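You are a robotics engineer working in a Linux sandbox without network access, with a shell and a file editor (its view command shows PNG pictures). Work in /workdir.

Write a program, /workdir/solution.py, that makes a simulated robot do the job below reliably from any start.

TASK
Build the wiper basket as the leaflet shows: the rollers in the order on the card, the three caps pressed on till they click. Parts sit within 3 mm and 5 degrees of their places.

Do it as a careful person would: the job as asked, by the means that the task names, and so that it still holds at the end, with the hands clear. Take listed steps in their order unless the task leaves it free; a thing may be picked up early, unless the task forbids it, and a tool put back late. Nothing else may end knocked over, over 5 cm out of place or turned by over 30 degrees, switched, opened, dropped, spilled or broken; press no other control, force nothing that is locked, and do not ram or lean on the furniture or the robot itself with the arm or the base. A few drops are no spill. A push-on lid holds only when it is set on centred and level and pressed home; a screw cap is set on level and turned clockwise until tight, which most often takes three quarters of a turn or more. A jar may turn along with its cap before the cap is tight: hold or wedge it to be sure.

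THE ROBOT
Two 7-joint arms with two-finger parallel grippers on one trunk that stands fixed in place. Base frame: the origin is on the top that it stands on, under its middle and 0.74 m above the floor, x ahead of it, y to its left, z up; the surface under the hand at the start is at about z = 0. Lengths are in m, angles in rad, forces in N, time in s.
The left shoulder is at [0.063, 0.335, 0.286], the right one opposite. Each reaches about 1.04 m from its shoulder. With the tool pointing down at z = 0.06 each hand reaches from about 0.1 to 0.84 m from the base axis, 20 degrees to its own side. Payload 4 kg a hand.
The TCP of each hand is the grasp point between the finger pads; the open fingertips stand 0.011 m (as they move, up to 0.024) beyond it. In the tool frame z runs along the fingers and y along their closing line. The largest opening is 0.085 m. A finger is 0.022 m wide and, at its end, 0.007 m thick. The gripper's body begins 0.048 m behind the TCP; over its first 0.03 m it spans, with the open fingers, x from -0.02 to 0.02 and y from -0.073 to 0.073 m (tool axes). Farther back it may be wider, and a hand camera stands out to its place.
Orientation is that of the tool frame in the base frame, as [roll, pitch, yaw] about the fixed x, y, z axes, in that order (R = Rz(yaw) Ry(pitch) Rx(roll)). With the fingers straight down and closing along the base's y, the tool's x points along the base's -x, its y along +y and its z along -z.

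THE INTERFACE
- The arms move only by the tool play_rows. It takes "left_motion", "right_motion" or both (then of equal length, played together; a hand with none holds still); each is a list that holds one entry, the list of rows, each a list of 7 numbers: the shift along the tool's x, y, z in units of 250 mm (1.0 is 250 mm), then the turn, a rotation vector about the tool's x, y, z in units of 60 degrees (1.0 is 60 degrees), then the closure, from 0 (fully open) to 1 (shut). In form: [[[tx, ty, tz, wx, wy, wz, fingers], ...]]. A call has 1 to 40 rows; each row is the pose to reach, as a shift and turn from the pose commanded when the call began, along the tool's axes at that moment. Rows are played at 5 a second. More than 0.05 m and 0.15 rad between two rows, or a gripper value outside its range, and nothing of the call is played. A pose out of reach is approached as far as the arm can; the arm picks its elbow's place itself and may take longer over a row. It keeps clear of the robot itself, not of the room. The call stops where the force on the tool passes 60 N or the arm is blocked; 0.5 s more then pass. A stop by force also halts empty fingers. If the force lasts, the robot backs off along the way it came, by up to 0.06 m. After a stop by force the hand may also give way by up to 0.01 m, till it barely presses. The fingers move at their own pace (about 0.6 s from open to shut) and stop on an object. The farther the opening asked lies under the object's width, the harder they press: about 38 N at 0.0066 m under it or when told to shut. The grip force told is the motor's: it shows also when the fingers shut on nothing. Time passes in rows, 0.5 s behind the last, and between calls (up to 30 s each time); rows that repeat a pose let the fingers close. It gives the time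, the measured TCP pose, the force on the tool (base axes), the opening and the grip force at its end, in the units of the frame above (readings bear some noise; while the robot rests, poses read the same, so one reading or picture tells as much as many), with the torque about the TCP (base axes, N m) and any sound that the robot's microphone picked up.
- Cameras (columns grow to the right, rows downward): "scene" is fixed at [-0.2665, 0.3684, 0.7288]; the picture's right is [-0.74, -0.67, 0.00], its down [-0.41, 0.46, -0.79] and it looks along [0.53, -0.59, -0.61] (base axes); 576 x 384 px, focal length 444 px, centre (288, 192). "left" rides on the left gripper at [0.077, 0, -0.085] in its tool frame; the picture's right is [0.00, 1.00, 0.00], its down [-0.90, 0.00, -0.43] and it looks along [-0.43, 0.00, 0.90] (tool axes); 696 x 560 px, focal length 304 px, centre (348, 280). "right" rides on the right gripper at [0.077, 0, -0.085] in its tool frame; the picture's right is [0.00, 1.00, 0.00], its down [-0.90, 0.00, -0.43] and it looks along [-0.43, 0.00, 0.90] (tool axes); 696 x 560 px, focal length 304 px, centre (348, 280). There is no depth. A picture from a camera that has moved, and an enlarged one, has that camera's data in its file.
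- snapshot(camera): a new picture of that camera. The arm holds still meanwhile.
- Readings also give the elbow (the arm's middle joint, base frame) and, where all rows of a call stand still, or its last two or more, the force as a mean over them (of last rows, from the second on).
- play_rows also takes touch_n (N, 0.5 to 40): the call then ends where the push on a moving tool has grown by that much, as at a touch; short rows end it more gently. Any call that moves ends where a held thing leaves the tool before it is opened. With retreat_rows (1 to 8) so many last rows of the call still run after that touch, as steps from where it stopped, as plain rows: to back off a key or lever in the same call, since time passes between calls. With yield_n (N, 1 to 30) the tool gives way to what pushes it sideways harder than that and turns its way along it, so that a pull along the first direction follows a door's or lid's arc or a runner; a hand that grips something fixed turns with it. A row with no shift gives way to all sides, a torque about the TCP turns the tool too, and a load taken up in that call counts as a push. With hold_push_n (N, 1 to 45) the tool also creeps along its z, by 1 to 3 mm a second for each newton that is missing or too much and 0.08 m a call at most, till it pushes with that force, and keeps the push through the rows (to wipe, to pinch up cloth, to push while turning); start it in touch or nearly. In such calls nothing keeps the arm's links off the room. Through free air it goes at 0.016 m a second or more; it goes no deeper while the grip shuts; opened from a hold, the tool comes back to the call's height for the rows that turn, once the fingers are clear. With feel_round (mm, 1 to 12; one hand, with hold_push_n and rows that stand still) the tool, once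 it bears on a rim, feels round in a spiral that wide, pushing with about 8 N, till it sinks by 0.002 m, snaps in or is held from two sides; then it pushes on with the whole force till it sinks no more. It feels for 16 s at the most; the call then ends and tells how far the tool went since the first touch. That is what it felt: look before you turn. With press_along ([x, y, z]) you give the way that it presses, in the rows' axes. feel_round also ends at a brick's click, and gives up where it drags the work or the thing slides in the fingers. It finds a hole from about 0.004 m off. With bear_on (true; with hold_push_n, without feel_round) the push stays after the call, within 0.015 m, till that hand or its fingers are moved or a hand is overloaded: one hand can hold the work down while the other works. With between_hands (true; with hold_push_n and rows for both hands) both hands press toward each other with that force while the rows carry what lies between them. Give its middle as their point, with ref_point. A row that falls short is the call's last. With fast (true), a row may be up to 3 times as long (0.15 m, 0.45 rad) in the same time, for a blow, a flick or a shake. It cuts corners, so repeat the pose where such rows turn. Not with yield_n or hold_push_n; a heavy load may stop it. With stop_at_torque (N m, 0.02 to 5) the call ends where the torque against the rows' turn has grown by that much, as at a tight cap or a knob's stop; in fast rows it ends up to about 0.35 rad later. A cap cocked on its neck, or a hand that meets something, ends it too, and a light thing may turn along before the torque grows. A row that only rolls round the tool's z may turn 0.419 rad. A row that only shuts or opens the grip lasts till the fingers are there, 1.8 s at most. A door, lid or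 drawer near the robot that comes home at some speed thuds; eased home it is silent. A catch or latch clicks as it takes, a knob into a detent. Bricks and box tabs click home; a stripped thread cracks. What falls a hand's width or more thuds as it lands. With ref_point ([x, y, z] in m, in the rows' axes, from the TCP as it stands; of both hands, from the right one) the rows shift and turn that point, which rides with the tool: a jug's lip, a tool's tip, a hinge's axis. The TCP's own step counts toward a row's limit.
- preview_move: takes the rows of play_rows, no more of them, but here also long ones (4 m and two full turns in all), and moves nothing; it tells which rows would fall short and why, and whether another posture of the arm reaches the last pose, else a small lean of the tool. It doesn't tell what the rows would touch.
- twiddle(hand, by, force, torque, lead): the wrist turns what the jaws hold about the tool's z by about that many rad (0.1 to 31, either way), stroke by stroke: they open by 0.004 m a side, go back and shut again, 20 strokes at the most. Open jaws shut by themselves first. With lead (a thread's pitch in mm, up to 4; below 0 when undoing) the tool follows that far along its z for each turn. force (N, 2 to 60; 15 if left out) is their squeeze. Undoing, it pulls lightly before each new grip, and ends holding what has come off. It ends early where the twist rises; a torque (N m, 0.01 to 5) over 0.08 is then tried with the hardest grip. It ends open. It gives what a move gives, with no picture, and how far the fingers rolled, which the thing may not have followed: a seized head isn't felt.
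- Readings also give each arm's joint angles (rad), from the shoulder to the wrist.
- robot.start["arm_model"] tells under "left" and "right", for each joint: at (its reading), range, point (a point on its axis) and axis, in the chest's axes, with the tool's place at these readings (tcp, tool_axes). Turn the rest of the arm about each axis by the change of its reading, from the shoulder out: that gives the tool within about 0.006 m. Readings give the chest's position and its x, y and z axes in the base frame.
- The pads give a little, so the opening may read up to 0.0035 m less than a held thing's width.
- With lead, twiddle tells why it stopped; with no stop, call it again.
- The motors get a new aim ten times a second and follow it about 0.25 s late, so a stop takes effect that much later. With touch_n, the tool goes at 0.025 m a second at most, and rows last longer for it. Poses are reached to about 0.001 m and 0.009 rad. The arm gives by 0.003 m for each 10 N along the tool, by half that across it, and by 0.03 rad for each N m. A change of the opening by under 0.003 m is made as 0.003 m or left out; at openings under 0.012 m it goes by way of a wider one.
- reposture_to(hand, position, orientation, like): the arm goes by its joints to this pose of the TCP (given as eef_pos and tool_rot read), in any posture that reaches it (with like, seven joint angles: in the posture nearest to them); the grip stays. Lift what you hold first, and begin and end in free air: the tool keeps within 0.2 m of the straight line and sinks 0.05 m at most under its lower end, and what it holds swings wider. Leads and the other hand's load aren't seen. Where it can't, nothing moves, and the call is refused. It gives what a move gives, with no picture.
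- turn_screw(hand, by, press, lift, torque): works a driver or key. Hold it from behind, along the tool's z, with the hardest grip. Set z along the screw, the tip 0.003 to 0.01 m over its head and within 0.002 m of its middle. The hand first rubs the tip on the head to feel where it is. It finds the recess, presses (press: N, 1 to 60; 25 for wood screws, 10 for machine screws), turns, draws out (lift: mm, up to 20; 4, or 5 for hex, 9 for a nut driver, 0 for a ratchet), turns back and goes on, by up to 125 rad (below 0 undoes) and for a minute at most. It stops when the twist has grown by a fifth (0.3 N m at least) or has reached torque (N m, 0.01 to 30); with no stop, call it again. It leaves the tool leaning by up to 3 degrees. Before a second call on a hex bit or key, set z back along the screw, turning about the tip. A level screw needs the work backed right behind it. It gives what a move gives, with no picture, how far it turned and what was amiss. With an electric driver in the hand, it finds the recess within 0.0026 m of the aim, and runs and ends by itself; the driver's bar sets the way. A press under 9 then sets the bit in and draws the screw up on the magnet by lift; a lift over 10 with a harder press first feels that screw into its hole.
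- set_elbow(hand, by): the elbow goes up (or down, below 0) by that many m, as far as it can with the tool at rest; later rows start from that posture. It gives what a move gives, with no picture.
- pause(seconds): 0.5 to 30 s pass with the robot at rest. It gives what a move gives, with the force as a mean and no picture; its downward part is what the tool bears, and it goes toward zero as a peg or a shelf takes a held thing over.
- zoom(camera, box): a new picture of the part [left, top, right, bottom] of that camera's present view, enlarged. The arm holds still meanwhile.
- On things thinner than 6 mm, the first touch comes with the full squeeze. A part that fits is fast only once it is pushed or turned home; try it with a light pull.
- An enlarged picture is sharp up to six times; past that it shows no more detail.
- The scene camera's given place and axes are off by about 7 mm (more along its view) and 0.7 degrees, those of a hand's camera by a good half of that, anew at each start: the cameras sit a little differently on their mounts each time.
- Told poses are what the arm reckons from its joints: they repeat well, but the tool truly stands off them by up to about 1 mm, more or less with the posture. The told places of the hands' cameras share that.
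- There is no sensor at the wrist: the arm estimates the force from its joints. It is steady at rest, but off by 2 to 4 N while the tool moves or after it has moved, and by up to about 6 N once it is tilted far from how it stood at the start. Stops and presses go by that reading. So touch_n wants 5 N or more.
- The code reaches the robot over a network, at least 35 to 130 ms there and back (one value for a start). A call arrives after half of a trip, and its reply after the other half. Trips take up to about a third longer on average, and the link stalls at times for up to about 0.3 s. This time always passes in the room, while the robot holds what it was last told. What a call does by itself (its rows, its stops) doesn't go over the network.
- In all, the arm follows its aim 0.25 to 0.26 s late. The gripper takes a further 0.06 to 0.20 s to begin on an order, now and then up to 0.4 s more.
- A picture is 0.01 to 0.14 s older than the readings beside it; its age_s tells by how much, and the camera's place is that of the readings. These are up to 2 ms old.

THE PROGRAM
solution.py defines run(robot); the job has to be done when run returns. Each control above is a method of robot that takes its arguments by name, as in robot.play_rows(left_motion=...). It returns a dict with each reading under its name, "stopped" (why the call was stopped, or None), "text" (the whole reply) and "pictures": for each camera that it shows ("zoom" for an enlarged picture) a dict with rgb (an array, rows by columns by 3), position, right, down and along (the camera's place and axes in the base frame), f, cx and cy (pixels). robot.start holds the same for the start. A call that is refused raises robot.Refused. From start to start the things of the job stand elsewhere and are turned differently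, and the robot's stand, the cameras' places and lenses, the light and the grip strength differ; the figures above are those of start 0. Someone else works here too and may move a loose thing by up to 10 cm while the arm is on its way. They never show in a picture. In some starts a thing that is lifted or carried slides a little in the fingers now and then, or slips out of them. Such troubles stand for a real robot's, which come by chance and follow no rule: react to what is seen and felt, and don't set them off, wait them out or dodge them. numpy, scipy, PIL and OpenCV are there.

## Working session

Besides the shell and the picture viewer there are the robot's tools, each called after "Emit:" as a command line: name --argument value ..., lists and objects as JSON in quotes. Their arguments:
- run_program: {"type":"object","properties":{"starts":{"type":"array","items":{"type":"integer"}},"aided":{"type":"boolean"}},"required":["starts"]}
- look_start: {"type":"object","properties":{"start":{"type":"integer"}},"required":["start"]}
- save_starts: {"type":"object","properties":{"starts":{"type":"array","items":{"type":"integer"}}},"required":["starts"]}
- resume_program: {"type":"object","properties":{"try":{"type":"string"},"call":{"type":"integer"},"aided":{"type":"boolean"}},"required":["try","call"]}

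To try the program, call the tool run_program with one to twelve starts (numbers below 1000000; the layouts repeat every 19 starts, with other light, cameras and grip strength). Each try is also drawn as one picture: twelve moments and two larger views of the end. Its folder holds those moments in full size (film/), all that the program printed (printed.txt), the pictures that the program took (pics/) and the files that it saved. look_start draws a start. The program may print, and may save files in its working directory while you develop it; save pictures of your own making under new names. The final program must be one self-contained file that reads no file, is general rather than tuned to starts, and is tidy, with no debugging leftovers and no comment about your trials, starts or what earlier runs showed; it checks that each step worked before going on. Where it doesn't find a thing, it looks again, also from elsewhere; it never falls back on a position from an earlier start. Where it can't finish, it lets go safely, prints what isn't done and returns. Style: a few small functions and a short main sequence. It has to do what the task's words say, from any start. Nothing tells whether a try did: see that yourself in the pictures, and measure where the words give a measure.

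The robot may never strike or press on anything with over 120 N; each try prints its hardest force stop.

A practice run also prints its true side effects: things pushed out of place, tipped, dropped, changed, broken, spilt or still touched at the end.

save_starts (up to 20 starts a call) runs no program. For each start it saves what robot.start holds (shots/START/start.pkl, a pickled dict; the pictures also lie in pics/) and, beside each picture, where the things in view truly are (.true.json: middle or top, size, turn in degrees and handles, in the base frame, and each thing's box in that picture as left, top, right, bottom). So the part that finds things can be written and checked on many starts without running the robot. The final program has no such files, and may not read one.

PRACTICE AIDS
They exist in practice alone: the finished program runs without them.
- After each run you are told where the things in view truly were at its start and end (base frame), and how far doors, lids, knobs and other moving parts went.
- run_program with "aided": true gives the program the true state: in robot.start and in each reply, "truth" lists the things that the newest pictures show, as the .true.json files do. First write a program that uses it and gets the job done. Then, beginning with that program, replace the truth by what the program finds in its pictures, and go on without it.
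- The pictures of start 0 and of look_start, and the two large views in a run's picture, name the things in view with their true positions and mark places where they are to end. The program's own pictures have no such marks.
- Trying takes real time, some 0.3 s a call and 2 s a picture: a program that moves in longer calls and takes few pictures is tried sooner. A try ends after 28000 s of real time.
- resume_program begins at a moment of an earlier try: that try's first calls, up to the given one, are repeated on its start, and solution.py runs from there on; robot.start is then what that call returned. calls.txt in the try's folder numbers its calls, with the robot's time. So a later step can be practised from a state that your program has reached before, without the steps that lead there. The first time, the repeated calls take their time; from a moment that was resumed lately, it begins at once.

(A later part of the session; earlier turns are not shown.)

View /workdir/v/m.png

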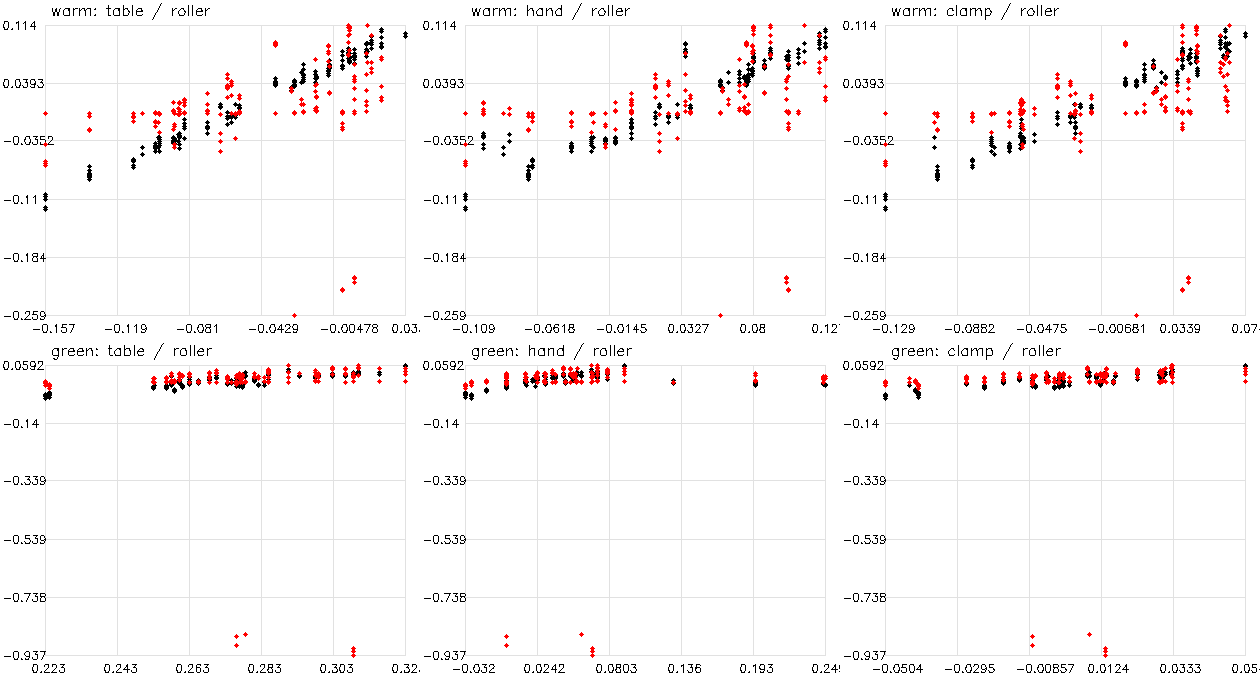

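```bash
cd /workdir/dev; wc -l src/*.py wrap.py; cat src/a_head.py src/b_parts.py
```

```text
  128 src/a_head.py
  102 src/b_parts.py
  123 src/c_view.py
  182 src/d_arm.py
  121 src/e_bench.py
  136 src/f_look.py
  193 src/g_job.py
   50 wrap.py
 1035 total
"""Builds the wiper basket: lower rollers, middle ring, upper rollers, spider, caps.

Poses are 4 x 4 matrices in the base frame. A part's own frame lies in the middle of its foot, z up.
"""
from contextlib import suppress
from dataclasses import dataclass
from functools import cached_property
from itertools import cycle, permutations, product

import cv2
import numpy as np
from numpy import pi, radians
from numpy.linalg import inv, norm
from scipy.optimize import least_squares
from scipy.spatial.transform import Rotation

ROD_CIRCLE, ROD_TOP, FIRST_SEAT = 0.045, 0.1645, 0.020
THIRDS, AROUND = radians([0, 120, 240]), radians(np.arange(0, 360, 15))
LEAN = radians(40)       # at this lean of the hand its camera looks straight down on the pinch
PINCH = 0.012            # from the TCP to the spot of the pads that holds a part
PAD = 0.0175             # the least height of that spot when the hand leans
FULL_OPENING = 0.0853
TRAVEL_HEIGHT = 0.26     # a held part clears the rods when the TCP is this high
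CARD_LEAN = radians(30)
TILES = [(x + shift, y + shift, 0) for shift in (0, 0.1) for y in (0, -0.22, 0.22, -0.44, 0.44, -0.66)
         for x in (-0.19, 0.03)]      # where the table is searched, from the base
SLIPPED = 'the part slipped from the fingers'


class Trouble(Exception):
    """A step did not work out."""


# ---------------------------------------------------------------- geometry

def pose(position=(0, 0, 0), rotvec=(0, 0, 0)):
    """One pose or a stack of them."""
    position, turn = np.asarray(position, float), Rotation.from_rotvec(rotvec).as_matrix()
    T = np.zeros(np.broadcast_shapes(position.shape[:-1], turn.shape[:-2]) + (4, 4))
    T[..., :3, :3], T[..., :3, 3], T[..., 3, 3] = turn, position, 1
    return T


def spun(yaw, position=(0, 0, 0)):
    return pose(position, np.multiply.outer(yaw, [0, 0, 1.0]))


def raised(T, height):
    return pose([0, 0, height]) @ T


def lifted(T):
    """The pose from which a hand comes straight down to T."""
    height = np.clip(TRAVEL_HEIGHT - T[..., 2, 3], 0, 0.07)
    return pose(np.multiply.outer(height, [0, 0, 1.0])) @ T


def between(a, b, share):
    change = inv(a) @ b
    return a @ pose(share * place(change), share * rotvec_of(change))


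def place(T):
    return T[..., :3, 3]


def yaw_of(T):
    return np.arctan2(T[..., 1, 0], T[..., 0, 0])


def rotvec_of(T):
    return Rotation.from_matrix(T[..., :3, :3]).as_rotvec()


def carry(T, points):
    return points @ np.swapaxes(T[..., :3, :3], -1, -2) + T[..., None, :3, 3]


def polar(radius, angle, z=0.0):
    return np.stack(np.broadcast_arrays(radius * np.cos(angle), radius * np.sin(angle), z), -1)


def leaning(lean):
    """The tool with its pinch at the origin and its fingers leaning toward +x, camera uppermost."""
    return pose(rotvec=[0, -lean, 0]) @ pose(rotvec=[pi, 0, 0]) @ pose([0, 0, -PINCH])


def circle(radius, z, centre=(0, 0), count=32):
    """A piece of outline: pairs of points that lie close together on an edge."""
    angle = np.linspace(0, 2 * pi, count, endpoint=False) - pi / 2
    return np.stack([polar(radius, angle, z), polar(radius, angle + 0.01, z)], 1) + [*centre, 0]


def line(a, b, count=12):
    share = np.linspace(0, 1, count)[:, None, None] + [[0], [0.01]]
    return a + share * np.subtract(b, a)


def threefold(*pieces):
    return np.concatenate([carry(spun(angle), np.concatenate(pieces)) for angle in THIRDS])


def hand_blocks(opening):
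    """The hand as convex blocks in the tool frame, each given by two rectangles (x0, x1, y0, y1, z)."""
    y, tip = opening / 2, 0.0245 - 1.85 * opening ** 2
    finger = [[(-.011, .011, y, y + .007, tip), (-.011, .011, y, y + .017, tip - .036)],
              [(-.015, .015, y, y + .024, tip - .036), (-.02, .02, .006, .064 + .1 * y, -.07)]]
    other = [[(x0, x1, -y0, -y1, z) for x0, x1, y0, y1, z in block] for block in finger]
    body = [[(-.018, .018, -.03, .03, -.048), (-.038, .038, -.045, .045, -.1)],
            [(-.056, -.03, -.02, .02, -.08), (-.056, -.03, -.02, .02, -.122)],
            [(-.04, .04, -.04, .04, -.1), (-.047, .047, -.047, .047, -.35)],
            [(.064, .1, -.016, .016, -.086), (.04, .104, -.016, .016, -.122)],
            [(.04, .095, -.048, .048, -.138), (.04, .095, -.048, .048, -.165)]]
    return np.array([[[[(r[i], r[j], r[4]) for i in (0, 1)] for j in (2, 3)] for r in block]
                     for block in finger + other + body])


def hand_points(opening, spacing=0.009):
    """Points spread over the faces of the hand's blocks."""
    points = []
    for block in hand_blocks(opening):
        shares = [np.linspace(0, 1, min(12, 2 + int(norm(np.diff(block, axis=k), axis=-1).max() / spacing)))
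                  for k in range(3)]
        grid = np.einsum('ai,bj,ck,ijkd->abcd', *[np.c_[1 - s, s] for s in shares], block)
        grid[1:-1, 1:-1, 1:-1] = np.nan
        points.append(grid[np.isfinite(grid[..., 0])])
    return np.concatenate(points)


# ---------------------------------------------------------------- parts

@dataclass(eq=False)
class Kind:
    """A kind of part in one way of lying."""
    name: str
    height: float                 # of its round top face, or of its axis if it lies on its side
    rims: tuple                   # radii of that face's edges
    rests: float = 0.0            # the height of its foot where it waits
    details: np.ndarray = None    # further edges, which tell how it is turned
    bulk: tuple = ()              # upright cylinders (x, y, radius, height) that enclose it
    width: float = 0.0            # between the fingers
    grasps: np.ndarray = None     # poses of the tool that hold it
    tolls: np.ndarray = 0.0       # how much each of them is disliked
    fallen: tuple = ()            # the kinds that it becomes when it topples

    @cached_property
    def outline(self):
        return np.concatenate([*self.rounds, *([] if self.details is None else [self.details])])

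    @cached_property
    def rounds(self):
        return [circle(r, self.height, count=24 + int(700 * r)) for r in self.rims]

    @cached_property
    def marks(self):
        """The outlines by which it is first spotted from above."""
        return [np.concatenate(self.rounds)] if self.rims else [carry(spun(a), self.details) for a in AROUND[:12]]


def on_side(name, length, width, rests, ribs, taper=0.0):
    """A cylinder that lies along x, its foot ahead. It is ribbed, or else tapered at its head and shaded lengthwise."""
    r, half = width / 2 - 0.0004 * (ribs > 1), length / 2
    pieces = [circle(r - taper, half)[2:15], circle(r, -half)[2:15],
              *(circle(r, z, count=24)[3:10] for z in np.linspace(-half, half, ribs + 1)[1:-1]),
              *(line((0, y, -half), (0, y, half - taper), 2 + int(length / 0.002)) for y in (r, -r))]
    for side in (1, -1) if taper else ():
        pieces += [line((0, side * r, half - taper), (0, side * (r - taper), half), 4),
                   line(*polar(r, side * 0.6, np.array([-0.6, 0.6]) * half), 7)]
    edges = carry(pose([0, 0, r], [0, -pi / 2, 0]), np.concatenate(pieces))
    grasps = spun(np.array([0, pi])) @ pose([half - max(PAD, 0.7 * length), 0, PAD]) @ leaning(pi / 4)
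    bulk = [(x, 0, width / 2, width) for x in np.linspace(-0.7 * half, 0.7 * half, 4)]
    return Kind(f'fallen {name}', r, (), rests, edges, bulk, width, grasps, np.array([0, 8.0 * bool(taper)]))


def standing(name, height, rims, rests, width, pinch, fallen, details=None, arms=()):
    """A part that is held by a round body, best with the camera straight above it."""
    leans, tolls = np.repeat([[LEAN, radians(31)], [0, 4]], len(AROUND), 1)
    grasps = spun(np.tile(AROUND, 2), [0, 0, pinch]) @ np.array([leaning(lean) for lean in leans])
    return Kind(name, height, rims, rests, details, [(0, 0, width / 2, height), *arms], width, grasps, tolls, fallen)


def roller(name, length, pinch):
    fallen = on_side(name, length, 0.024, 0.004, round(length / 0.005))
    return standing(name, length, (0.01115, 0.00555), 0.004, 0.024, pinch, (fallen,))


ROD_TIPS = threefold(circle(0.0033, ROD_TOP, (ROD_CIRCLE, 0)))
PLATE = np.array([(x * 0.077, y * 0.079, 0.0135) for x, y in ((1, 1), (-1, 1), (-1, -1), (1, -1))])
BASE = Kind('base', FIRST_SEAT, (0.0357, 0.0545), details=np.concatenate([
    *map(line, PLATE, np.roll(PLATE, 1, 0), [24] * 4), ROD_TIPS,
    *(circle(0.00465, 0.016, np.sign(corner[:2]) * [0.066, 0.068], 20) for corner in PLATE),
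    threefold(circle(0.0065, 0.0135, (0.066, 0), 20), circle(0.00465, 0.028, (-0.063, 0), 20))]))
WHITE, BLACK = roller('white roller', 0.04, 0.037), roller('black roller', 0.02, 0.0185)
UPENDED_CAP = Kind('upended cap', 0.017, (0.009, 0.0045), 0.0, None, [(0, 0, 0.009, 0.017)], 0.018,
                   spun(AROUND) @ pose([0.009 - PAD, 0, PAD]) @ leaning(pi / 4))
CAP = standing('cap', 0.017, (0.008,), 0.0, 0.018, 0.0185, (UPENDED_CAP, on_side('cap', 0.017, 0.018, 0.0, 1, 0.002)))
RING = Kind('middle ring', 0.006, (0.03565, 0.05425), 0.012, threefold(circle(0.00505, 0.006, (ROD_CIRCLE, 0))),
            [(0, 0, 0.055, 0.006)], 0.0207,
            spun(np.repeat(THIRDS, 2)) @ spun(np.tile([pi / 2, -pi / 2], 3), [-0.0447, 0, 0.005]) @ leaning(0))
SPIDER = standing('spider', 0.028, (0.01155, 0.0057), 0.0, 0.024, 0.025, (), threefold(
    circle(0.0052, 0.006, (ROD_CIRCLE, 0)), circle(0.0095, 0.006, (ROD_CIRCLE, 0))[:17],
    *(line((0.045, y * 0.0095, 0.006), (0.018, y * 0.0118, 0.006)) for y in (1, -1))),
    [(*polar(radius, angle)[:2], 0.011, 0.006) for radius in (0.02, 0.032, 0.044) for angle in THIRDS])
UPRIGHT = RING, SPIDER, WHITE, BLACK, CAP
TUMBLED = pose([0, 0, PAD]) @ leaning(-pi / 4)    # the tool sets a fallen part down turned by a right angle

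COLUMNS = np.array([0.0595, 0, -0.0595])
SHEET = pose([0, 0, 0.028], [0, CARD_LEAN - pi / 2, 0])    # the card's face: x up from its middle dot, y to the left
CARD = carry(SHEET, np.concatenate([piece for y in COLUMNS for piece in (
    circle(0.014, 0, (0, y)), *(line((0.03, y + side, 0), (0.2, y + side, 0)) for side in (0.0187, -0.0187)))]))


@dataclass(eq=False)
class Part:
    kind: Kind
    pose: np.ndarray
    match: float = 0.0

    def gap(self, T):
        return norm((place(self.pose) - place(T))[:2])

    def posts(self):
        """Upright cylinders (x, y, radius, top) that enclose it."""
        bulk = np.array(self.kind.bulk)
        x, y, top = carry(self.pose, bulk[:, [0, 1, 3]]).T
        return np.c_[x, y, bulk[:, 2], top]

    def covers(self, other):
        posts = self.posts()
        return (norm(posts[:, :2] - place(other.pose)[:2], axis=1) < posts[:, 2] + 0.006).any()
```

```bash
cd /workdir/dev; cat src/c_view.py src/d_arm.py
```

```text
# ---------------------------------------------------------------- pictures

def edge_field(rgb, blur=0.7):
    """Per pixel the edge's strength (0 to 1) times the cosine and sine of twice its normal's angle."""
    smooth = cv2.GaussianBlur(rgb, (0, 0), blur)
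    gx, gy = cv2.Scharr(smooth, -1, 1, 0) / 32, cv2.Scharr(smooth, -1, 0, 1) / 32
    field = np.dstack([(gx * gx - gy * gy).mean(2), (2 * gx * gy).mean(2)])
    size = np.sqrt(norm(field, axis=2, keepdims=True)) + 1e-3
    return field / (size * (size + 8))


def stencil(outline, step):
    """An outline seen from above, as a small edge field."""
    half = int(abs(outline[..., :2]).max() / step) + 4
    field, cells = np.zeros((2 * half + 1, 2 * half + 1, 2)), (outline[:, 0, 1::-1] / step).round().astype(int)
    np.add.at(field, tuple(cells.T + half), across(*(outline[:, 1] - outline[:, 0])[:, :2].T))
    return cv2.GaussianBlur(field, (0, 0), 1) / len(outline)


def across(dx, dy):
    """The edge field's value for a full edge along that direction."""
    return np.stack([dy * dy - dx * dx, -2 * dx * dy], -1) / (dx * dx + dy * dy + 1e-18)[..., None]


def sample(image, pixels):
    flat = pixels.reshape(-1, pixels.shape[-2], 2).astype(np.float32)
    return cv2.remap(image, flat, None, cv2.INTER_LINEAR).reshape(pixels.shape[:-1] + image.shape[2:])


class View:
    """A picture together with the pose of its camera."""

    def __init__(self, picture, correction=np.eye(4)):
        self.rgb = picture['rgb'].astype(np.float32)
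        self.told = pose(picture['position'])
        self.told[:3, :3] = np.array([picture[axis] for axis in ('right', 'down', 'along')]).T
        self.camera = self.told @ correction
        self.f, self.centre = picture['f'], np.array([picture['cx'], picture['cy']]) - 0.5
        self.clear = np.ones(self.rgb.shape[:2], np.float32)

    def project(self, points):
        local = (points - place(self.camera)) @ self.camera[:3, :3]
        return self.f * local[..., :2] / np.maximum(local[..., 2:], 1e-3) + self.centre

    def at_height(self, pixels, z):
        rays = np.c_[(pixels - self.centre) / self.f, np.ones(len(pixels))] @ self.camera[:3, :3].T
        return place(self.camera) + rays * (z - self.camera[2, 3]) / np.minimum(rays[:, 2:], -1e-3)

    def hide(self, corners):
        """Marks what a convex body covers."""
        hull = cv2.convexHull(self.project(corners.reshape(-1, 3)).round().astype(np.int32))
        cv2.fillConvexPoly(self.clear, hull, 0)

    def shows(self, points):
        return sample(self.clear, self.project(points))

    def colours(self, points):
        return sample(self.rgb, self.project(points))

    @cached_property
    def edges(self):
        return edge_field(self.rgb)

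    @cached_property
    def bare(self):
        """Where the picture shows the bare green table."""
        red, green, blue = np.moveaxis(cv2.GaussianBlur(self.rgb, (0, 0), 1), -1, 0)
        excess = (2 * green - red - blue) / (green + 20)
        usual = np.median(np.append(excess[excess > 0.07], 0.15))
        return cv2.erode((excess > 0.55 * usual) * self.clear, np.ones((3, 3)))

    def match(self, outline, poses):
        """How well the unhidden outline lies on the picture's edges (-1 to 1), for each pose."""
        pixels, ahead = (self.project(carry(poses, outline[:, k])) for k in (0, 1))
        agreement = (sample(self.edges, pixels) * across(*np.moveaxis(ahead - pixels, -1, 0))).sum(-1)
        weight = sample(self.clear, pixels)
        return (agreement * weight).sum(-1) / np.maximum(weight.sum(-1), 0.35 * len(outline))

    def fit(self, outline, guess, shift, depth=0.0, yaw=0.0, tilt=0.0, rounds=16):
        """The best pose near the guess, and its match. The arguments tell how unsure the guess is."""
        middle = carry(guess, outline[:, 0]).mean(0)
        ray = middle - place(self.camera)
        axes = np.array([[shift, 0, 0], [0, shift, 0], depth * ray / norm(ray)])

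        def moved(x):
            return pose(middle + x[..., :3] @ axes, x[..., 3:] * [tilt, tilt, yaw]) @ pose(-middle) @ guess

        random, mean = np.random.default_rng(0), np.zeros(6)
        trials = random.normal(size=(2000, 6))
        for _ in range(rounds):
            merit = self.match(outline, moved(trials)) - 0.002 * (trials ** 2).sum(1)
            best = trials[np.argsort(merit)[-25:]]
            spread = (best - mean).T @ (best - mean) / len(best)
            mean = best.mean(0)
            trials = random.multivariate_normal(mean, spread, 250)
        return moved(mean), float(self.match(outline, moved(mean)))

    def search(self, kind, centre, reach):
        """What may be parts of a kind within reach of a place."""
        size, z = abs(kind.marks[0][..., :2]).max(), kind.rests + kind.height
        step = 0.0007 + min(kind.rims, default=0.01) / 50
        span = np.arange(-reach - size, reach + size, step)
        grid = np.stack(np.broadcast_arrays(centre[0] + span, centre[1] + span[:, None], z), -1)
        edges = edge_field(self.colours(grid)) * cv2.erode(self.shows(grid), np.ones((5, 5)))[..., None]
        votes = np.max([sum(cv2.filter2D(edges[..., k], -1, pattern[..., k]) for k in (0, 1))
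                        for pattern in (stencil(mark, step) for mark in kind.marks)], 0)
        peaks = np.argwhere((votes == cv2.dilate(votes, np.ones((15, 15)))) & (votes > 0.08))
        turns = spun(radians(np.arange(-180, 180, 2)))
        for row, column in sorted(peaks, key=lambda peak: -votes[tuple(peak)])[:30]:
            T = pose(grid[row, column] - [0, 0, kind.height])
            if kind.details is None:
                yield Part(kind, T, self.match(kind.outline, T))
                continue
            if kind.rims:
                poses = pose(np.outer([-0.025, 0, 0.025], grid[row, column] - place(self.camera)))[:, None] @ T @ turns
            else:
                poses = T @ turns @ pose(np.outer(np.arange(-4, 5), [0.0025, 0, 0]))[:, None]
            poses = poses.reshape(-1, 4, 4)
            matches = self.match(kind.outline, poses)
            for turn in (0, pi)[:2 - bool(kind.rims)] if matches.max() > 0.22 else ():
                guess = poses[matches.argmax()] @ spun(turn)
                yield Part(kind, *self.fit(kind.outline, guess, 0.002, 0.005 * bool(kind.rims), 0.03))

# ---------------------------------------------------------------- arms

class Chain:
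    """The kinematics of one arm, for many postures at once."""

    def __init__(self, start, side):
        model, chest = start['arm_model'][side], pose(start['chest position'])
        chest[:3, :3] = np.array(start['chest axes']).T
        self.rest, (self.low, self.high) = np.array(model['at']), np.array(model['range']).T
        self.points, self.axes = carry(chest, np.array(model['point'])), np.array(model['axis']) @ chest[:3, :3].T
        self.tool = pose(model['tcp'])
        self.tool[:3, :3] = np.array(model['tool_axes']).T
        self.tool = chest @ self.tool
        self.foot, self.shoulder = self.points[0] * [1, 1, 0], self.points[1]

    def forward(self, q):
        """The tool's pose, and each joint's point and axis."""
        T, points, axes = pose(np.zeros((len(q), 3))), [], []
        for angle, point, axis in zip((q - self.rest).T, self.points, self.axes):
            points.append(T[:, :3, :3] @ point + place(T))
            axes.append(T[:, :3, :3] @ axis)
            T = T @ pose(point, np.outer(angle, axis)) @ pose(-point)
        return T @ self.tool, np.stack(points, 1), np.stack(axes, 1)

    def crowding(self, q):
        """How far each joint is into the last half radian of its range."""
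        return np.maximum(q - self.high + 0.5, 0) + np.minimum(q - self.low - 0.5, 0)

    def inverse(self, goals, q, steps=25, ease=0.0):
        """Postures near q that reach the goals, and whether they do. Ease draws them off the joints' ends."""
        for step in range(steps):
            T, points, axes = self.forward(q)
            error = np.c_[place(goals) - place(T), 0.3 * rotvec_of(goals @ inv(T))]
            Jt = np.concatenate([np.cross(axes, place(T)[:, None] - points), 0.3 * axes], 2)
            wish = -ease * (step < steps - 8) * (3 * self.crowding(q) + q * [0, 0, 1, 0, 0, 0, 0])
            left = error - np.einsum('nji,nj->ni', Jt, wish)
            change = wish + (Jt @ np.linalg.solve(Jt.swapaxes(1, 2) @ Jt + 1e-4 * np.eye(6), left[..., None]))[..., 0]
            change /= np.maximum(1, abs(change).max(1, keepdims=True) / 0.3)
            q = np.clip(q + change, self.low + 0.06, self.high - 0.06)
        return q, norm(error, axis=1) < 1e-3

    def solve(self, goals):
        """Elbow-up postures for the goals, and whether they reach them."""
        reach = place(goals) - 0.31 * goals[:, :3, 2] - self.shoulder
        q = np.tile([0, 0.6, 0, 1.5, 0, 0, 0.0], (len(goals), 1))
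        q[:, 0] = np.arctan2(reach[:, 1], reach[:, 0]) * self.axes[0, 2]
        T, _, axes = self.forward(q)
        wrist = np.stack([np.cross(axes[:, 5], axes[:, 4]), axes[:, 5], axes[:, 4]], 2)
        q[:, 4:] = Rotation.from_matrix(wrist.swapaxes(1, 2) @ (goals @ inv(T))[:, :3, :3] @ wrist).as_euler('ZYZ')
        return self.inverse(goals, q, 45, ease=0.15)

    def awkwardness(self, q):
        """A cost for joints near their ends, a straight wrist, and a wrist near the other arm."""
        wrist = self.forward(q)[1][:, 5]
        near = np.maximum(0.28 - norm((wrist - self.foot * [1, -1, 0])[:, :2], axis=1), 0)
        straight = np.maximum(0.6 - q[:, 5], 0)
        return (12 * (self.crowding(q) ** 2).sum(1) + 2 * q[:, 2] ** 2 + 0.2 * q[:, 4] ** 2
                + 20 * straight ** 2 + 1000 * near ** 2)


class Arm:
    """One arm with its gripper and camera."""

    def __init__(self, robot, side):
        self.robot, self.side, self.chain = robot, side, Chain(robot.start, side)
        self.correction = np.eye(4)      # from the camera's told pose to its true one
        self.closure, self.heard = 0.0, ''
        self.held = None                 # the part in the fingers, with its pose in the tool frame
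        self.read(robot.start)
        self.lens = View(robot.start['pictures'][side])
        self.mount = inv(self.tool) @ self.lens.told

    def read(self, reply, aim=None):
        """Takes in the readings. The commanded pose is the aim where that was reached, else the measured one."""
        turn = Rotation.from_euler('xyz', reply[self.side + '_tool_rot'])
        self.tool = self.commanded = pose(reply[self.side + '_eef_pos'], turn.as_rotvec())
        self.joints = np.array(reply[self.side + '_joint angles'])
        self.opening = reply[self.side + '_opening']
        self.force = np.array(reply[self.side + '_wrist_force'])
        self.heard += str(reply.get('heard') or '')
        if aim is not None and not reply['stopped'] and norm(place(aim) - place(self.tool)) < 0.002:
            self.commanded = between(aim, self.tool, 0.25)
        if self.held and self.opening < self.held.kind.width / 2:
            self.held = None
            return SLIPPED
        return reply['stopped']

    def rows(self, poses):
        change = inv(self.commanded) @ poses
        rows = np.c_[place(change) / 0.25, rotvec_of(change) / (pi / 3), np.full(len(poses), self.closure)]
        return {self.side + '_motion': [rows.tolist()]}

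    def play(self, *goals, **options):
        """Goes through the goals in straight lines. Returns why it stopped short, if it did."""
        path = [self.commanded]
        for goal in goals:
            change = inv(path[-1]) @ goal
            count = 1 + int(max(norm(place(change)) / 0.04, norm(rotvec_of(change)) / 0.115))
            path += list(between(path[-1], goal, np.linspace(0, 1, count + 1)[1:, None]))
        for first in range(1, len(path), 20):
            poses = np.array(path[first:first + 20])
            try:
                reply = self.robot.play_rows(**self.rows(poses), **options)
            except self.robot.Refused as refusal:
                return str(refusal)
            if stopped := self.read(reply, poses[-1]):
                return stopped
            if 'leant on' in reply['text']:
                return f'the {self.side} arm brushed something'

    def move(self, *goals):
        for path in (goals, goals[-1:]):
            if stopped := self.play(*path):
                raise Trouble(stopped)
            if norm(place(self.tool) - place(goals[-1])) < 0.006:
                return
        raise Trouble(f'the {self.side} arm fell short')

    def push(self, force, **options):
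        """Presses straight down on what the hand touches."""
        if 'feel_round' in options:
            options['press_along'] = (-self.commanded[2, :3]).tolist()
        self.play(self.commanded, hold_push_n=force, **options)

    def can_move(self, *goals):
        return 'fall short' not in self.robot.preview_move(**self.rows(np.array(goals)))['text']

    def grip(self, opening, wait=True):
        """Sets the opening, at once or along with the next move."""
        self.closure = float(np.clip(1 - opening / FULL_OPENING, 0, 1))
        self.held = None
        if wait:
            self.play(self.commanded)

    def above(self, T):
        """The pose at travel height over T, moved off the arm's own column."""
        out = (place(T) - self.chain.foot) * [1, 1, 0]
        shift = out * np.maximum(0, 0.25 / norm(out, axis=-1, keepdims=True) - 1)
        shift[..., 2] = np.maximum(0, TRAVEL_HEIGHT - T[..., 2, 3])
        return pose(shift) @ T

    def rise(self):
        if self.tool[2, 3] < TRAVEL_HEIGHT - 0.01:
            self.move(lifted(self.commanded), self.above(self.commanded))

    def travel(self, posture):
        """Goes to a posture along the joints' direct way, lifted clear of the card and the leaflet."""
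        self.rise()
        count = 1 + int(abs(posture - self.joints).max() / 0.4)
        path = self.chain.forward(np.linspace(self.joints, posture, count + 1)[1:])[0]
        path[:-1, 2, 3] = np.maximum(path[:-1, 2, 3], TRAVEL_HEIGHT + 0.04)
        self.move(*path)
        note('drift', (self.joints - posture).round(2))
        if abs(posture - self.joints).max() > 0.3:
            with suppress(self.robot.Refused):
                self.read(self.robot.reposture_to(
                    hand=self.side, position=place(path[-1]).tolist(), like=posture.tolist(),
                    orientation=Rotation.from_matrix(path[-1][:3, :3]).as_euler('xyz').tolist()), path[-1])

    def park(self):
        """Turns the arm out to its own side."""
        out = np.sign(self.chain.foot[1]) * self.chain.axes[0, 2] * 1.35
        self.travel(np.array([out, 0.05, 0, 1.45, 0, 1.6, self.joints[6].clip(-2.5, 2.5)]))

    def view(self, picture=None):
        view = View(picture or self.robot.snapshot(camera=self.side)['pictures'][self.side], self.correction)
        for block in hand_blocks(self.opening)[:5]:
            view.hide(carry(self.tool, block))
        return view

    def close_up(self, target, radius):
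        """A view of the target's surroundings alone: it is finer than a whole picture, and exposed for them."""
        lens, size = self.lens, np.array(self.lens.clear.shape[::-1])
        lens.camera = self.tool @ self.mount @ self.correction
        share = np.clip(2 * radius * lens.f / norm(target - place(lens.camera)) / size[1], 1 / 6, 1)
        corner = np.clip(lens.project(target) - share * size / 2, 0, (1 - share) * size)
        box = np.r_[corner, corner + share * size].round().tolist()
        picture = self.robot.zoom(camera=self.side, box=box)['pictures']['zoom']
        scale = min(1, 1.5 * lens.f / picture['f'])
        rgb = cv2.resize(picture['rgb'], None, fx=scale, fy=scale, interpolation=cv2.INTER_AREA)
        return self.view({**picture, 'rgb': rgb, **{key: picture[key] * scale for key in ('f', 'cx', 'cy')}})
```

```bash
cd /workdir/dev; cat src/e_bench.py src/f_look.py
```

```text
# ---------------------------------------------------------------- the bench

class Bench:
    """What is known of the table, and where a hand has room on it."""

    def __init__(self):
        self.base = None
        self.sheets = np.inf             # the x at which the card and the leaflet begin
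        self.views, self.loose, self.built = [], [], []
        self.chosen, self.failed = np.eye(4), []     # the tool pose last planned for, and those that led to trouble
        self.tiles = cycle(TILES)

    def posts(self, spare):
        """Upright cylinders (x, y, radius, top) round all that is in a hand's way."""
        posts = [(0, 0, 0.09, 1.0), (0.063, 0.335, 0.055, 0.36), (0.063, -0.335, 0.055, 0.36)]
        if self.base is not None:
            posts += [(x, y, 0.004, ROD_TOP) for x, y, _ in carry(self.base, polar(ROD_CIRCLE, THIRDS))]
            posts += [(x, y, 0.012, 0.028) for x, y, _ in carry(self.base, polar(0.063, THIRDS + pi))]
            posts += [(*place(self.base)[:2], 0.077, FIRST_SEAT)]
        posts += [post for part in self.loose + self.built for post in part.posts()]
        return np.array([post for post in posts if spare is None or norm(post[:2] - place(spare)[:2]) > 0.008])

    def hazard(self, points, spare=None):
        """A cost for each set of hand points: for nearing known things, and for leaving the room seen to be free."""
        points = points.astype(np.float32)
        x, y, z = np.moveaxis(points, -1, 0)
        room = np.full(len(points), 1.0)
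        for px, py, radius, top in self.posts(spare):
            room = np.minimum(room, np.maximum(np.hypot(x - px, y - py) - radius, z - top).min(1))
        cost = 6 * np.clip(1 - room / 0.015, 0, 3) ** 2 + 30 * (room < 0.001)
        for margin, weight in ((0.018, 0.05), (0.004, 1.0)):
            foot = np.stack([x + margin - z * np.tan(CARD_LEAN), y, 0 * z], -1)
            cost += np.minimum(weight * ((foot[..., 0] > self.sheets) * (z < 0.29) * self.unseen(foot)).sum(1), 60)
        return cost + ((0.01 * (z < 0.13) + 0.04 * (z < 0.05) + 0.1 * (z < 0.015)) * self.unseen(points)).sum(1)

    def unseen(self, points):
        """1 for the points behind which no view has shown the bare table."""
        return 1 - np.max([sample(view.bare, view.project(points)) for view in self.views], 0) if self.views else 0

    def has_room_for(self, part):
        """Whether a supposed part is on the table, and not on the base or a mere drawing on the leaflet."""
        around = carry(part.pose, polar(0.03, AROUND))
        return 0.085 < part.gap(self.base) < 0.65 and (part.pose[0, 3] < self.sheets or self.unseen(around).mean() < 0.7)

    def notice(self, view, centre, reach, kinds):
        """Takes note of the loose parts that a view shows. Of several in one place the likeliest is kept."""
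        def rank(part):
            return part.kind in (RING, SPIDER), part.match

        for kind in kinds:
            for part in view.search(kind, centre, reach):
                if self.has_room_for(part) and looks_right(view, part):
                    rivals = [old for old in self.loose if old.covers(part) or part.covers(old)]
                    if all(rank(part) > rank(old) for old in rivals):
                        self.loose = [old for old in self.loose if old not in rivals] + [part]


def looks_right(view, part):
    """Whether a supposed part has the outline and the colour of its kind."""
    kind = part.kind
    if kind in (RING, SPIDER):
        return part.match > 0.55
    if view.shows(carry(part.pose, polar(0.017, AROUND, kind.height))).min() < 1:
        return False
    return kind is standing_kind(view, part) if kind.rims else lies_there(view, part)


def standing_kind(view, part):
    """The kind of roller or cap whose end face this looks like, if any."""
    core, face, beside = (view.colours(carry(part.pose, polar(radius, AROUND, part.kind.height))) + 1
                          for radius in (0.002, 0.0075, 0.017))
    if np.percentile(face @ [-1, 0, 1], 70) - max(0, np.median(beside @ [-1, 0, 1])) > 30:
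        return None if part.match < 0.55 else CAP if core.mean() > face.mean() else UPENDED_CAP
    even = evenness(face) > 0.8
    core, face, beside = np.median([core, face, beside], 1)
    contrast = face.mean() / beside.mean()
    if not (even and is_grey(face)):
        return None
    if contrast < 0.95 or face[1] < 150 or not (face[1] > 208 or is_grey(beside)):
        return BLACK if part.match > 0.47 else None
    least = 0.35 if contrast < 1.15 else 0.55        # on a bright tray only the bore has an edge
    return WHITE if part.match > least and core.mean() < 0.62 * face.mean() else None


def lies_there(view, part):
    """Whether a supposed part on its side shows its ribs and ends, and its colour between them."""
    kind = part.kind
    ridge = kind.details[abs(kind.details[:, 0, 1]) < 0.7 * kind.height]
    body = view.colours(carry(part.pose, ridge[:, 0] * [0.75, 1, 1])) + 1
    red, green, blue = np.median(body, 0)
    if min(part.match, view.match(ridge, part.pose)) < 0.3 or evenness(body) < 0.37:
        return False
    if kind in CAP.fallen:
        return part.match > 0.45 and blue - red > 45
    return is_grey((red, green, blue)) and (green > 140 if kind in WHITE.fallen else green < 85)


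def evenness(colours):
    return np.divide(*np.percentile(colours.mean(1), [15, 85]))


def is_grey(colour):
    red, green, blue = colour
    return abs(2 * green - red - blue) < 0.08 * green and abs(red - blue) < 0.18 * green


def plans(arm, bench, goals, opening, spare, tolls):
    """Ways to come down on one of the tool poses, the best first: (cost, index of the pose, posture above it)."""
    tops, lows, points = arm.above(goals), lifted(goals), hand_points(opening)
    path = [(tops + lows) / 2, lows, goals]
    postures, works = arm.chain.solve(tops)
    q, strain = postures, arm.chain.awkwardness(postures)
    for stage in path:
        q, reached = arm.chain.inverse(stage, q, 10)
        works, strain = works & reached, np.maximum(strain, arm.chain.awkwardness(q))
    hazard = np.max([bench.hazard(carry(stage, points), spare) for stage in path[::2]], 0)
    repeats = sum(norm((goals - failed) * [1, 1, 1, 15], axis=(1, 2)) < 0.6 for failed in bench.failed)
    cost = strain + hazard + tolls + 4 * repeats + 0.5 * abs(postures - arm.joints).max(1)
    return [(cost[k], k, postures[k]) for k in np.argsort(cost) if works[k]]


# ---------------------------------------------------------------- looking

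def go_above(arm, bench, goals, opening=FULL_OPENING, spare=None, tolls=0):
    """Travels to above the best of the tool poses and returns its index."""
    for cost, index, posture in plans(arm, bench, goals, opening, spare, tolls)[:4]:
        note('plan', cost, index, posture)
        aloft = goals[index][2, 3] > TRAVEL_HEIGHT - 0.001
        if cost > (20 if aloft else 80):
            break
        bench.chosen = goals[index]
        arm.travel(posture)
        if aloft or arm.can_move(lifted(goals[index]), goals[index]):
            return index
    raise Trouble('out of reach')


def look(arm, bench, target, lean, distance, yaws=AROUND):
    """A view from about that distance, with the target in its middle."""
    tools = spun(yaws) @ leaning(radians(lean))
    cameras = tools @ arm.mount
    go_above(arm, bench, arm.above(pose(target - place(cameras) - distance * cameras[:, :3, 2]) @ tools))
    return arm.view()


def base_in(view, centre, reach):
    found = max(view.search(BASE, centre, reach), key=lambda part: part.match, default=None)
    return found.pose if found and found.match > 0.38 else None


def find_base(arms, bench):
    for arm in arms:
        if (base := base_in(arm.view(arm.robot.start['pictures'][arm.side]), place(arm.tool), 0.5)) is not None:
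            return base
    for arm in arms:
        arm.park()
    for arm in arms:
        for share in (0.3, 1.3):
            target = arm.chain.foot * share + [0.25, 0, 0]
            if (base := base_in(look(arm, bench, target, 13, 0.46), target, 0.4)) is not None:
                return base
        arm.park()
    raise Trouble('the base is nowhere to be seen')


def dot_order(colours):
    """The indices of the red, the yellow and the green one among three colours."""
    likeness = colours @ np.array([[1, -1, 0], [0.5, 0.5, -1], [-1, 1, 0]]).T
    return max(permutations(range(3)), key=lambda order: likeness[order, range(3)].sum())


def calibrate(arm, bench):
    """Measures the base and the camera's true mounting from several sides. Returns the rods: red, yellow, green."""
    sights, sides = [], ((-75, 40, 1), (-45, 13, -1), (0, 13, 1), (0, 40, -1), (45, 13, 1), (75, 40, -1))
    for aside, (heading, lean, side) in product((0.055, -0.13, 0.16), sides):
        with suppress(Trouble):
            target = place(bench.base) + polar(aside * side, radians(heading + 90), 0.05)
            bench.views.append(look(arm, bench, target, lean, 0.33, radians(heading + np.arange(-20, 21, 10))))
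            view = arm.close_up(place(bench.base) + [0, 0, 0.05], 0.14)
            if (base := base_in(view, place(bench.base), 0.04)) is not None:
                base, match = view.fit(BASE.outline, base, 0.001, 0.003, 0.01, 0.015, rounds=30)
                note('base', place(base), rotvec_of(base), match)
                sights.append((view, view.project(carry(base, BASE.outline[:, 0]))))
        if len(sights) == 6:
            break
    if len(sights) < 4:
        raise Trouble('the base could not be measured')

    def misfit(x):
        arm.correction, bench.base = pose(x[:3], x[3:6]), spun(x[6], [*x[7:], 0])
        for view in bench.views + [view for view, _ in sights]:
            view.camera = view.told @ arm.correction
        return np.ravel([view.project(carry(bench.base, BASE.outline[:, 0])) - pixels for view, pixels in sights])

    guess = np.r_[np.zeros(6), yaw_of(bench.base), place(bench.base)[:2]]
    x = least_squares(misfit, guess, loss='soft_l1', f_scale=0.3, x_scale=0.001).x
    note('calibration', x, misfit(x).reshape(len(sights), -1).std(1))
    dots = carry(bench.base, polar(0.066, THIRDS, 0.0135))
    order = dot_order(np.median([view.colours(dots) for view, _ in sights], 0))
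    return [bench.base @ pose(polar(ROD_CIRCLE, THIRDS[k])) for k in order]


def card_in(view):
    """The card's pose, found from its yellow dot."""
    red, green, blue = np.moveaxis(cv2.GaussianBlur(view.rgb, (0, 0), 1), -1, 0)
    _, _, sizes, middles = cv2.connectedComponentsWithStats((np.minimum(red, green) - blue > 60).astype(np.uint8))
    spots = view.at_height(middles[1:][sizes[1:, cv2.CC_STAT_AREA] > 30], SHEET[2, 3]) * [1, 1, 0]
    for spot in spots[:20]:
        poses = (spun(radians(np.arange(-60, 61, 2)), spot)[:, None] @ pose(np.outer(COLUMNS, [0, 1, 0]))).reshape(-1, 4, 4)
        matches = view.match(CARD, poses)
        if matches.max() > 0.3:
            card, match = view.fit(CARD, poses[matches.argmax()], 0.003, 0.006, 0.03, 0.02)
            note('card', place(card), yaw_of(card), match)
            if match > 0.5:
                return card


def read_card(arm, bench):
    """The rollers from the bottom up for the red, the yellow and the green rod."""
    card = next((card for view in bench.views[::-1] if (card := card_in(view)) is not None), None)
    heights = np.array([0, 0.039, 0.098, 0.139, 0.199])
    cells = carry(SHEET, np.stack(np.broadcast_arrays(heights, COLUMNS[:, None], 0), -1))
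    for aside in (-0.25, 0.0, 0.25, -0.5, 0.5):
        target = place(bench.base) + [0.25, aside, 0.1] if card is None else place(card @ pose([0.06, aside / 5, 0.1]))
        view = look(arm, bench, target, 40, 0.35, radians(np.arange(-45, 46, 15)))
        if (card := card_in(view)) is None or view.shows(carry(card, cells)).min() < 1:
            continue
        colours = view.colours(carry(card, cells))
        tiers = colours[dot_order(colours[:, 0]), 1:].mean(2).reshape(3, 2, 2)
        note('cells', tiers.ravel().round())
        if (tiers.min(2) < 0.6 * tiers.max(2)).all():
            bench.sheets = min(carry(card, np.array([[-0.016, 0.1, 0], [-0.016, -0.1, 0]]))[:, 0])
            return np.where(tiers < tiers.mean(2, keepdims=True), BLACK, WHITE).reshape(3, 4)
    raise Trouble('the card could not be read')


def survey(arm, bench, target, wanted=None, yaws=AROUND):
    """Looks down on a place and takes note of what lies there. A wanted kind is looked for fallen over, too."""
    with suppress(Trouble):
        bench.views.append(look(arm, bench, target, 13, 0.42 if wanted else 0.46, yaws))
        bench.notice(bench.views[-1], place(bench.views[-1].camera), 0.3, UPRIGHT)
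        if wanted:
            view = arm.close_up(target, 0.14)
            view.hide(carry(bench.base, np.r_[PLATE, polar(0.057, AROUND, ROD_TOP)]))
            bench.notice(view, target, 0.17, UPRIGHT + wanted.fallen)
    note('loose', ' '.join('%s(%.0f,%.0f)%.2f' % (''.join(w[0] for w in p.kind.name.split()[:2]), *(1000 * place(p.pose)[:2]), p.match) for p in bench.loose))


def find_loose(arm, bench, kind):
    """A loose part of that kind, upright if there is one. The table is searched if none is known."""
    for _ in range(len(TILES) + 1):
        if known := [part for part in bench.loose if part.kind in (kind, *kind.fallen)]:
            return min(known, key=lambda part: (part.kind is not kind, part.gap(bench.base)))
        survey(arm, bench, place(bench.base) + next(bench.tiles), kind)
    raise Trouble(f'no further {kind.name} is to be seen')
```

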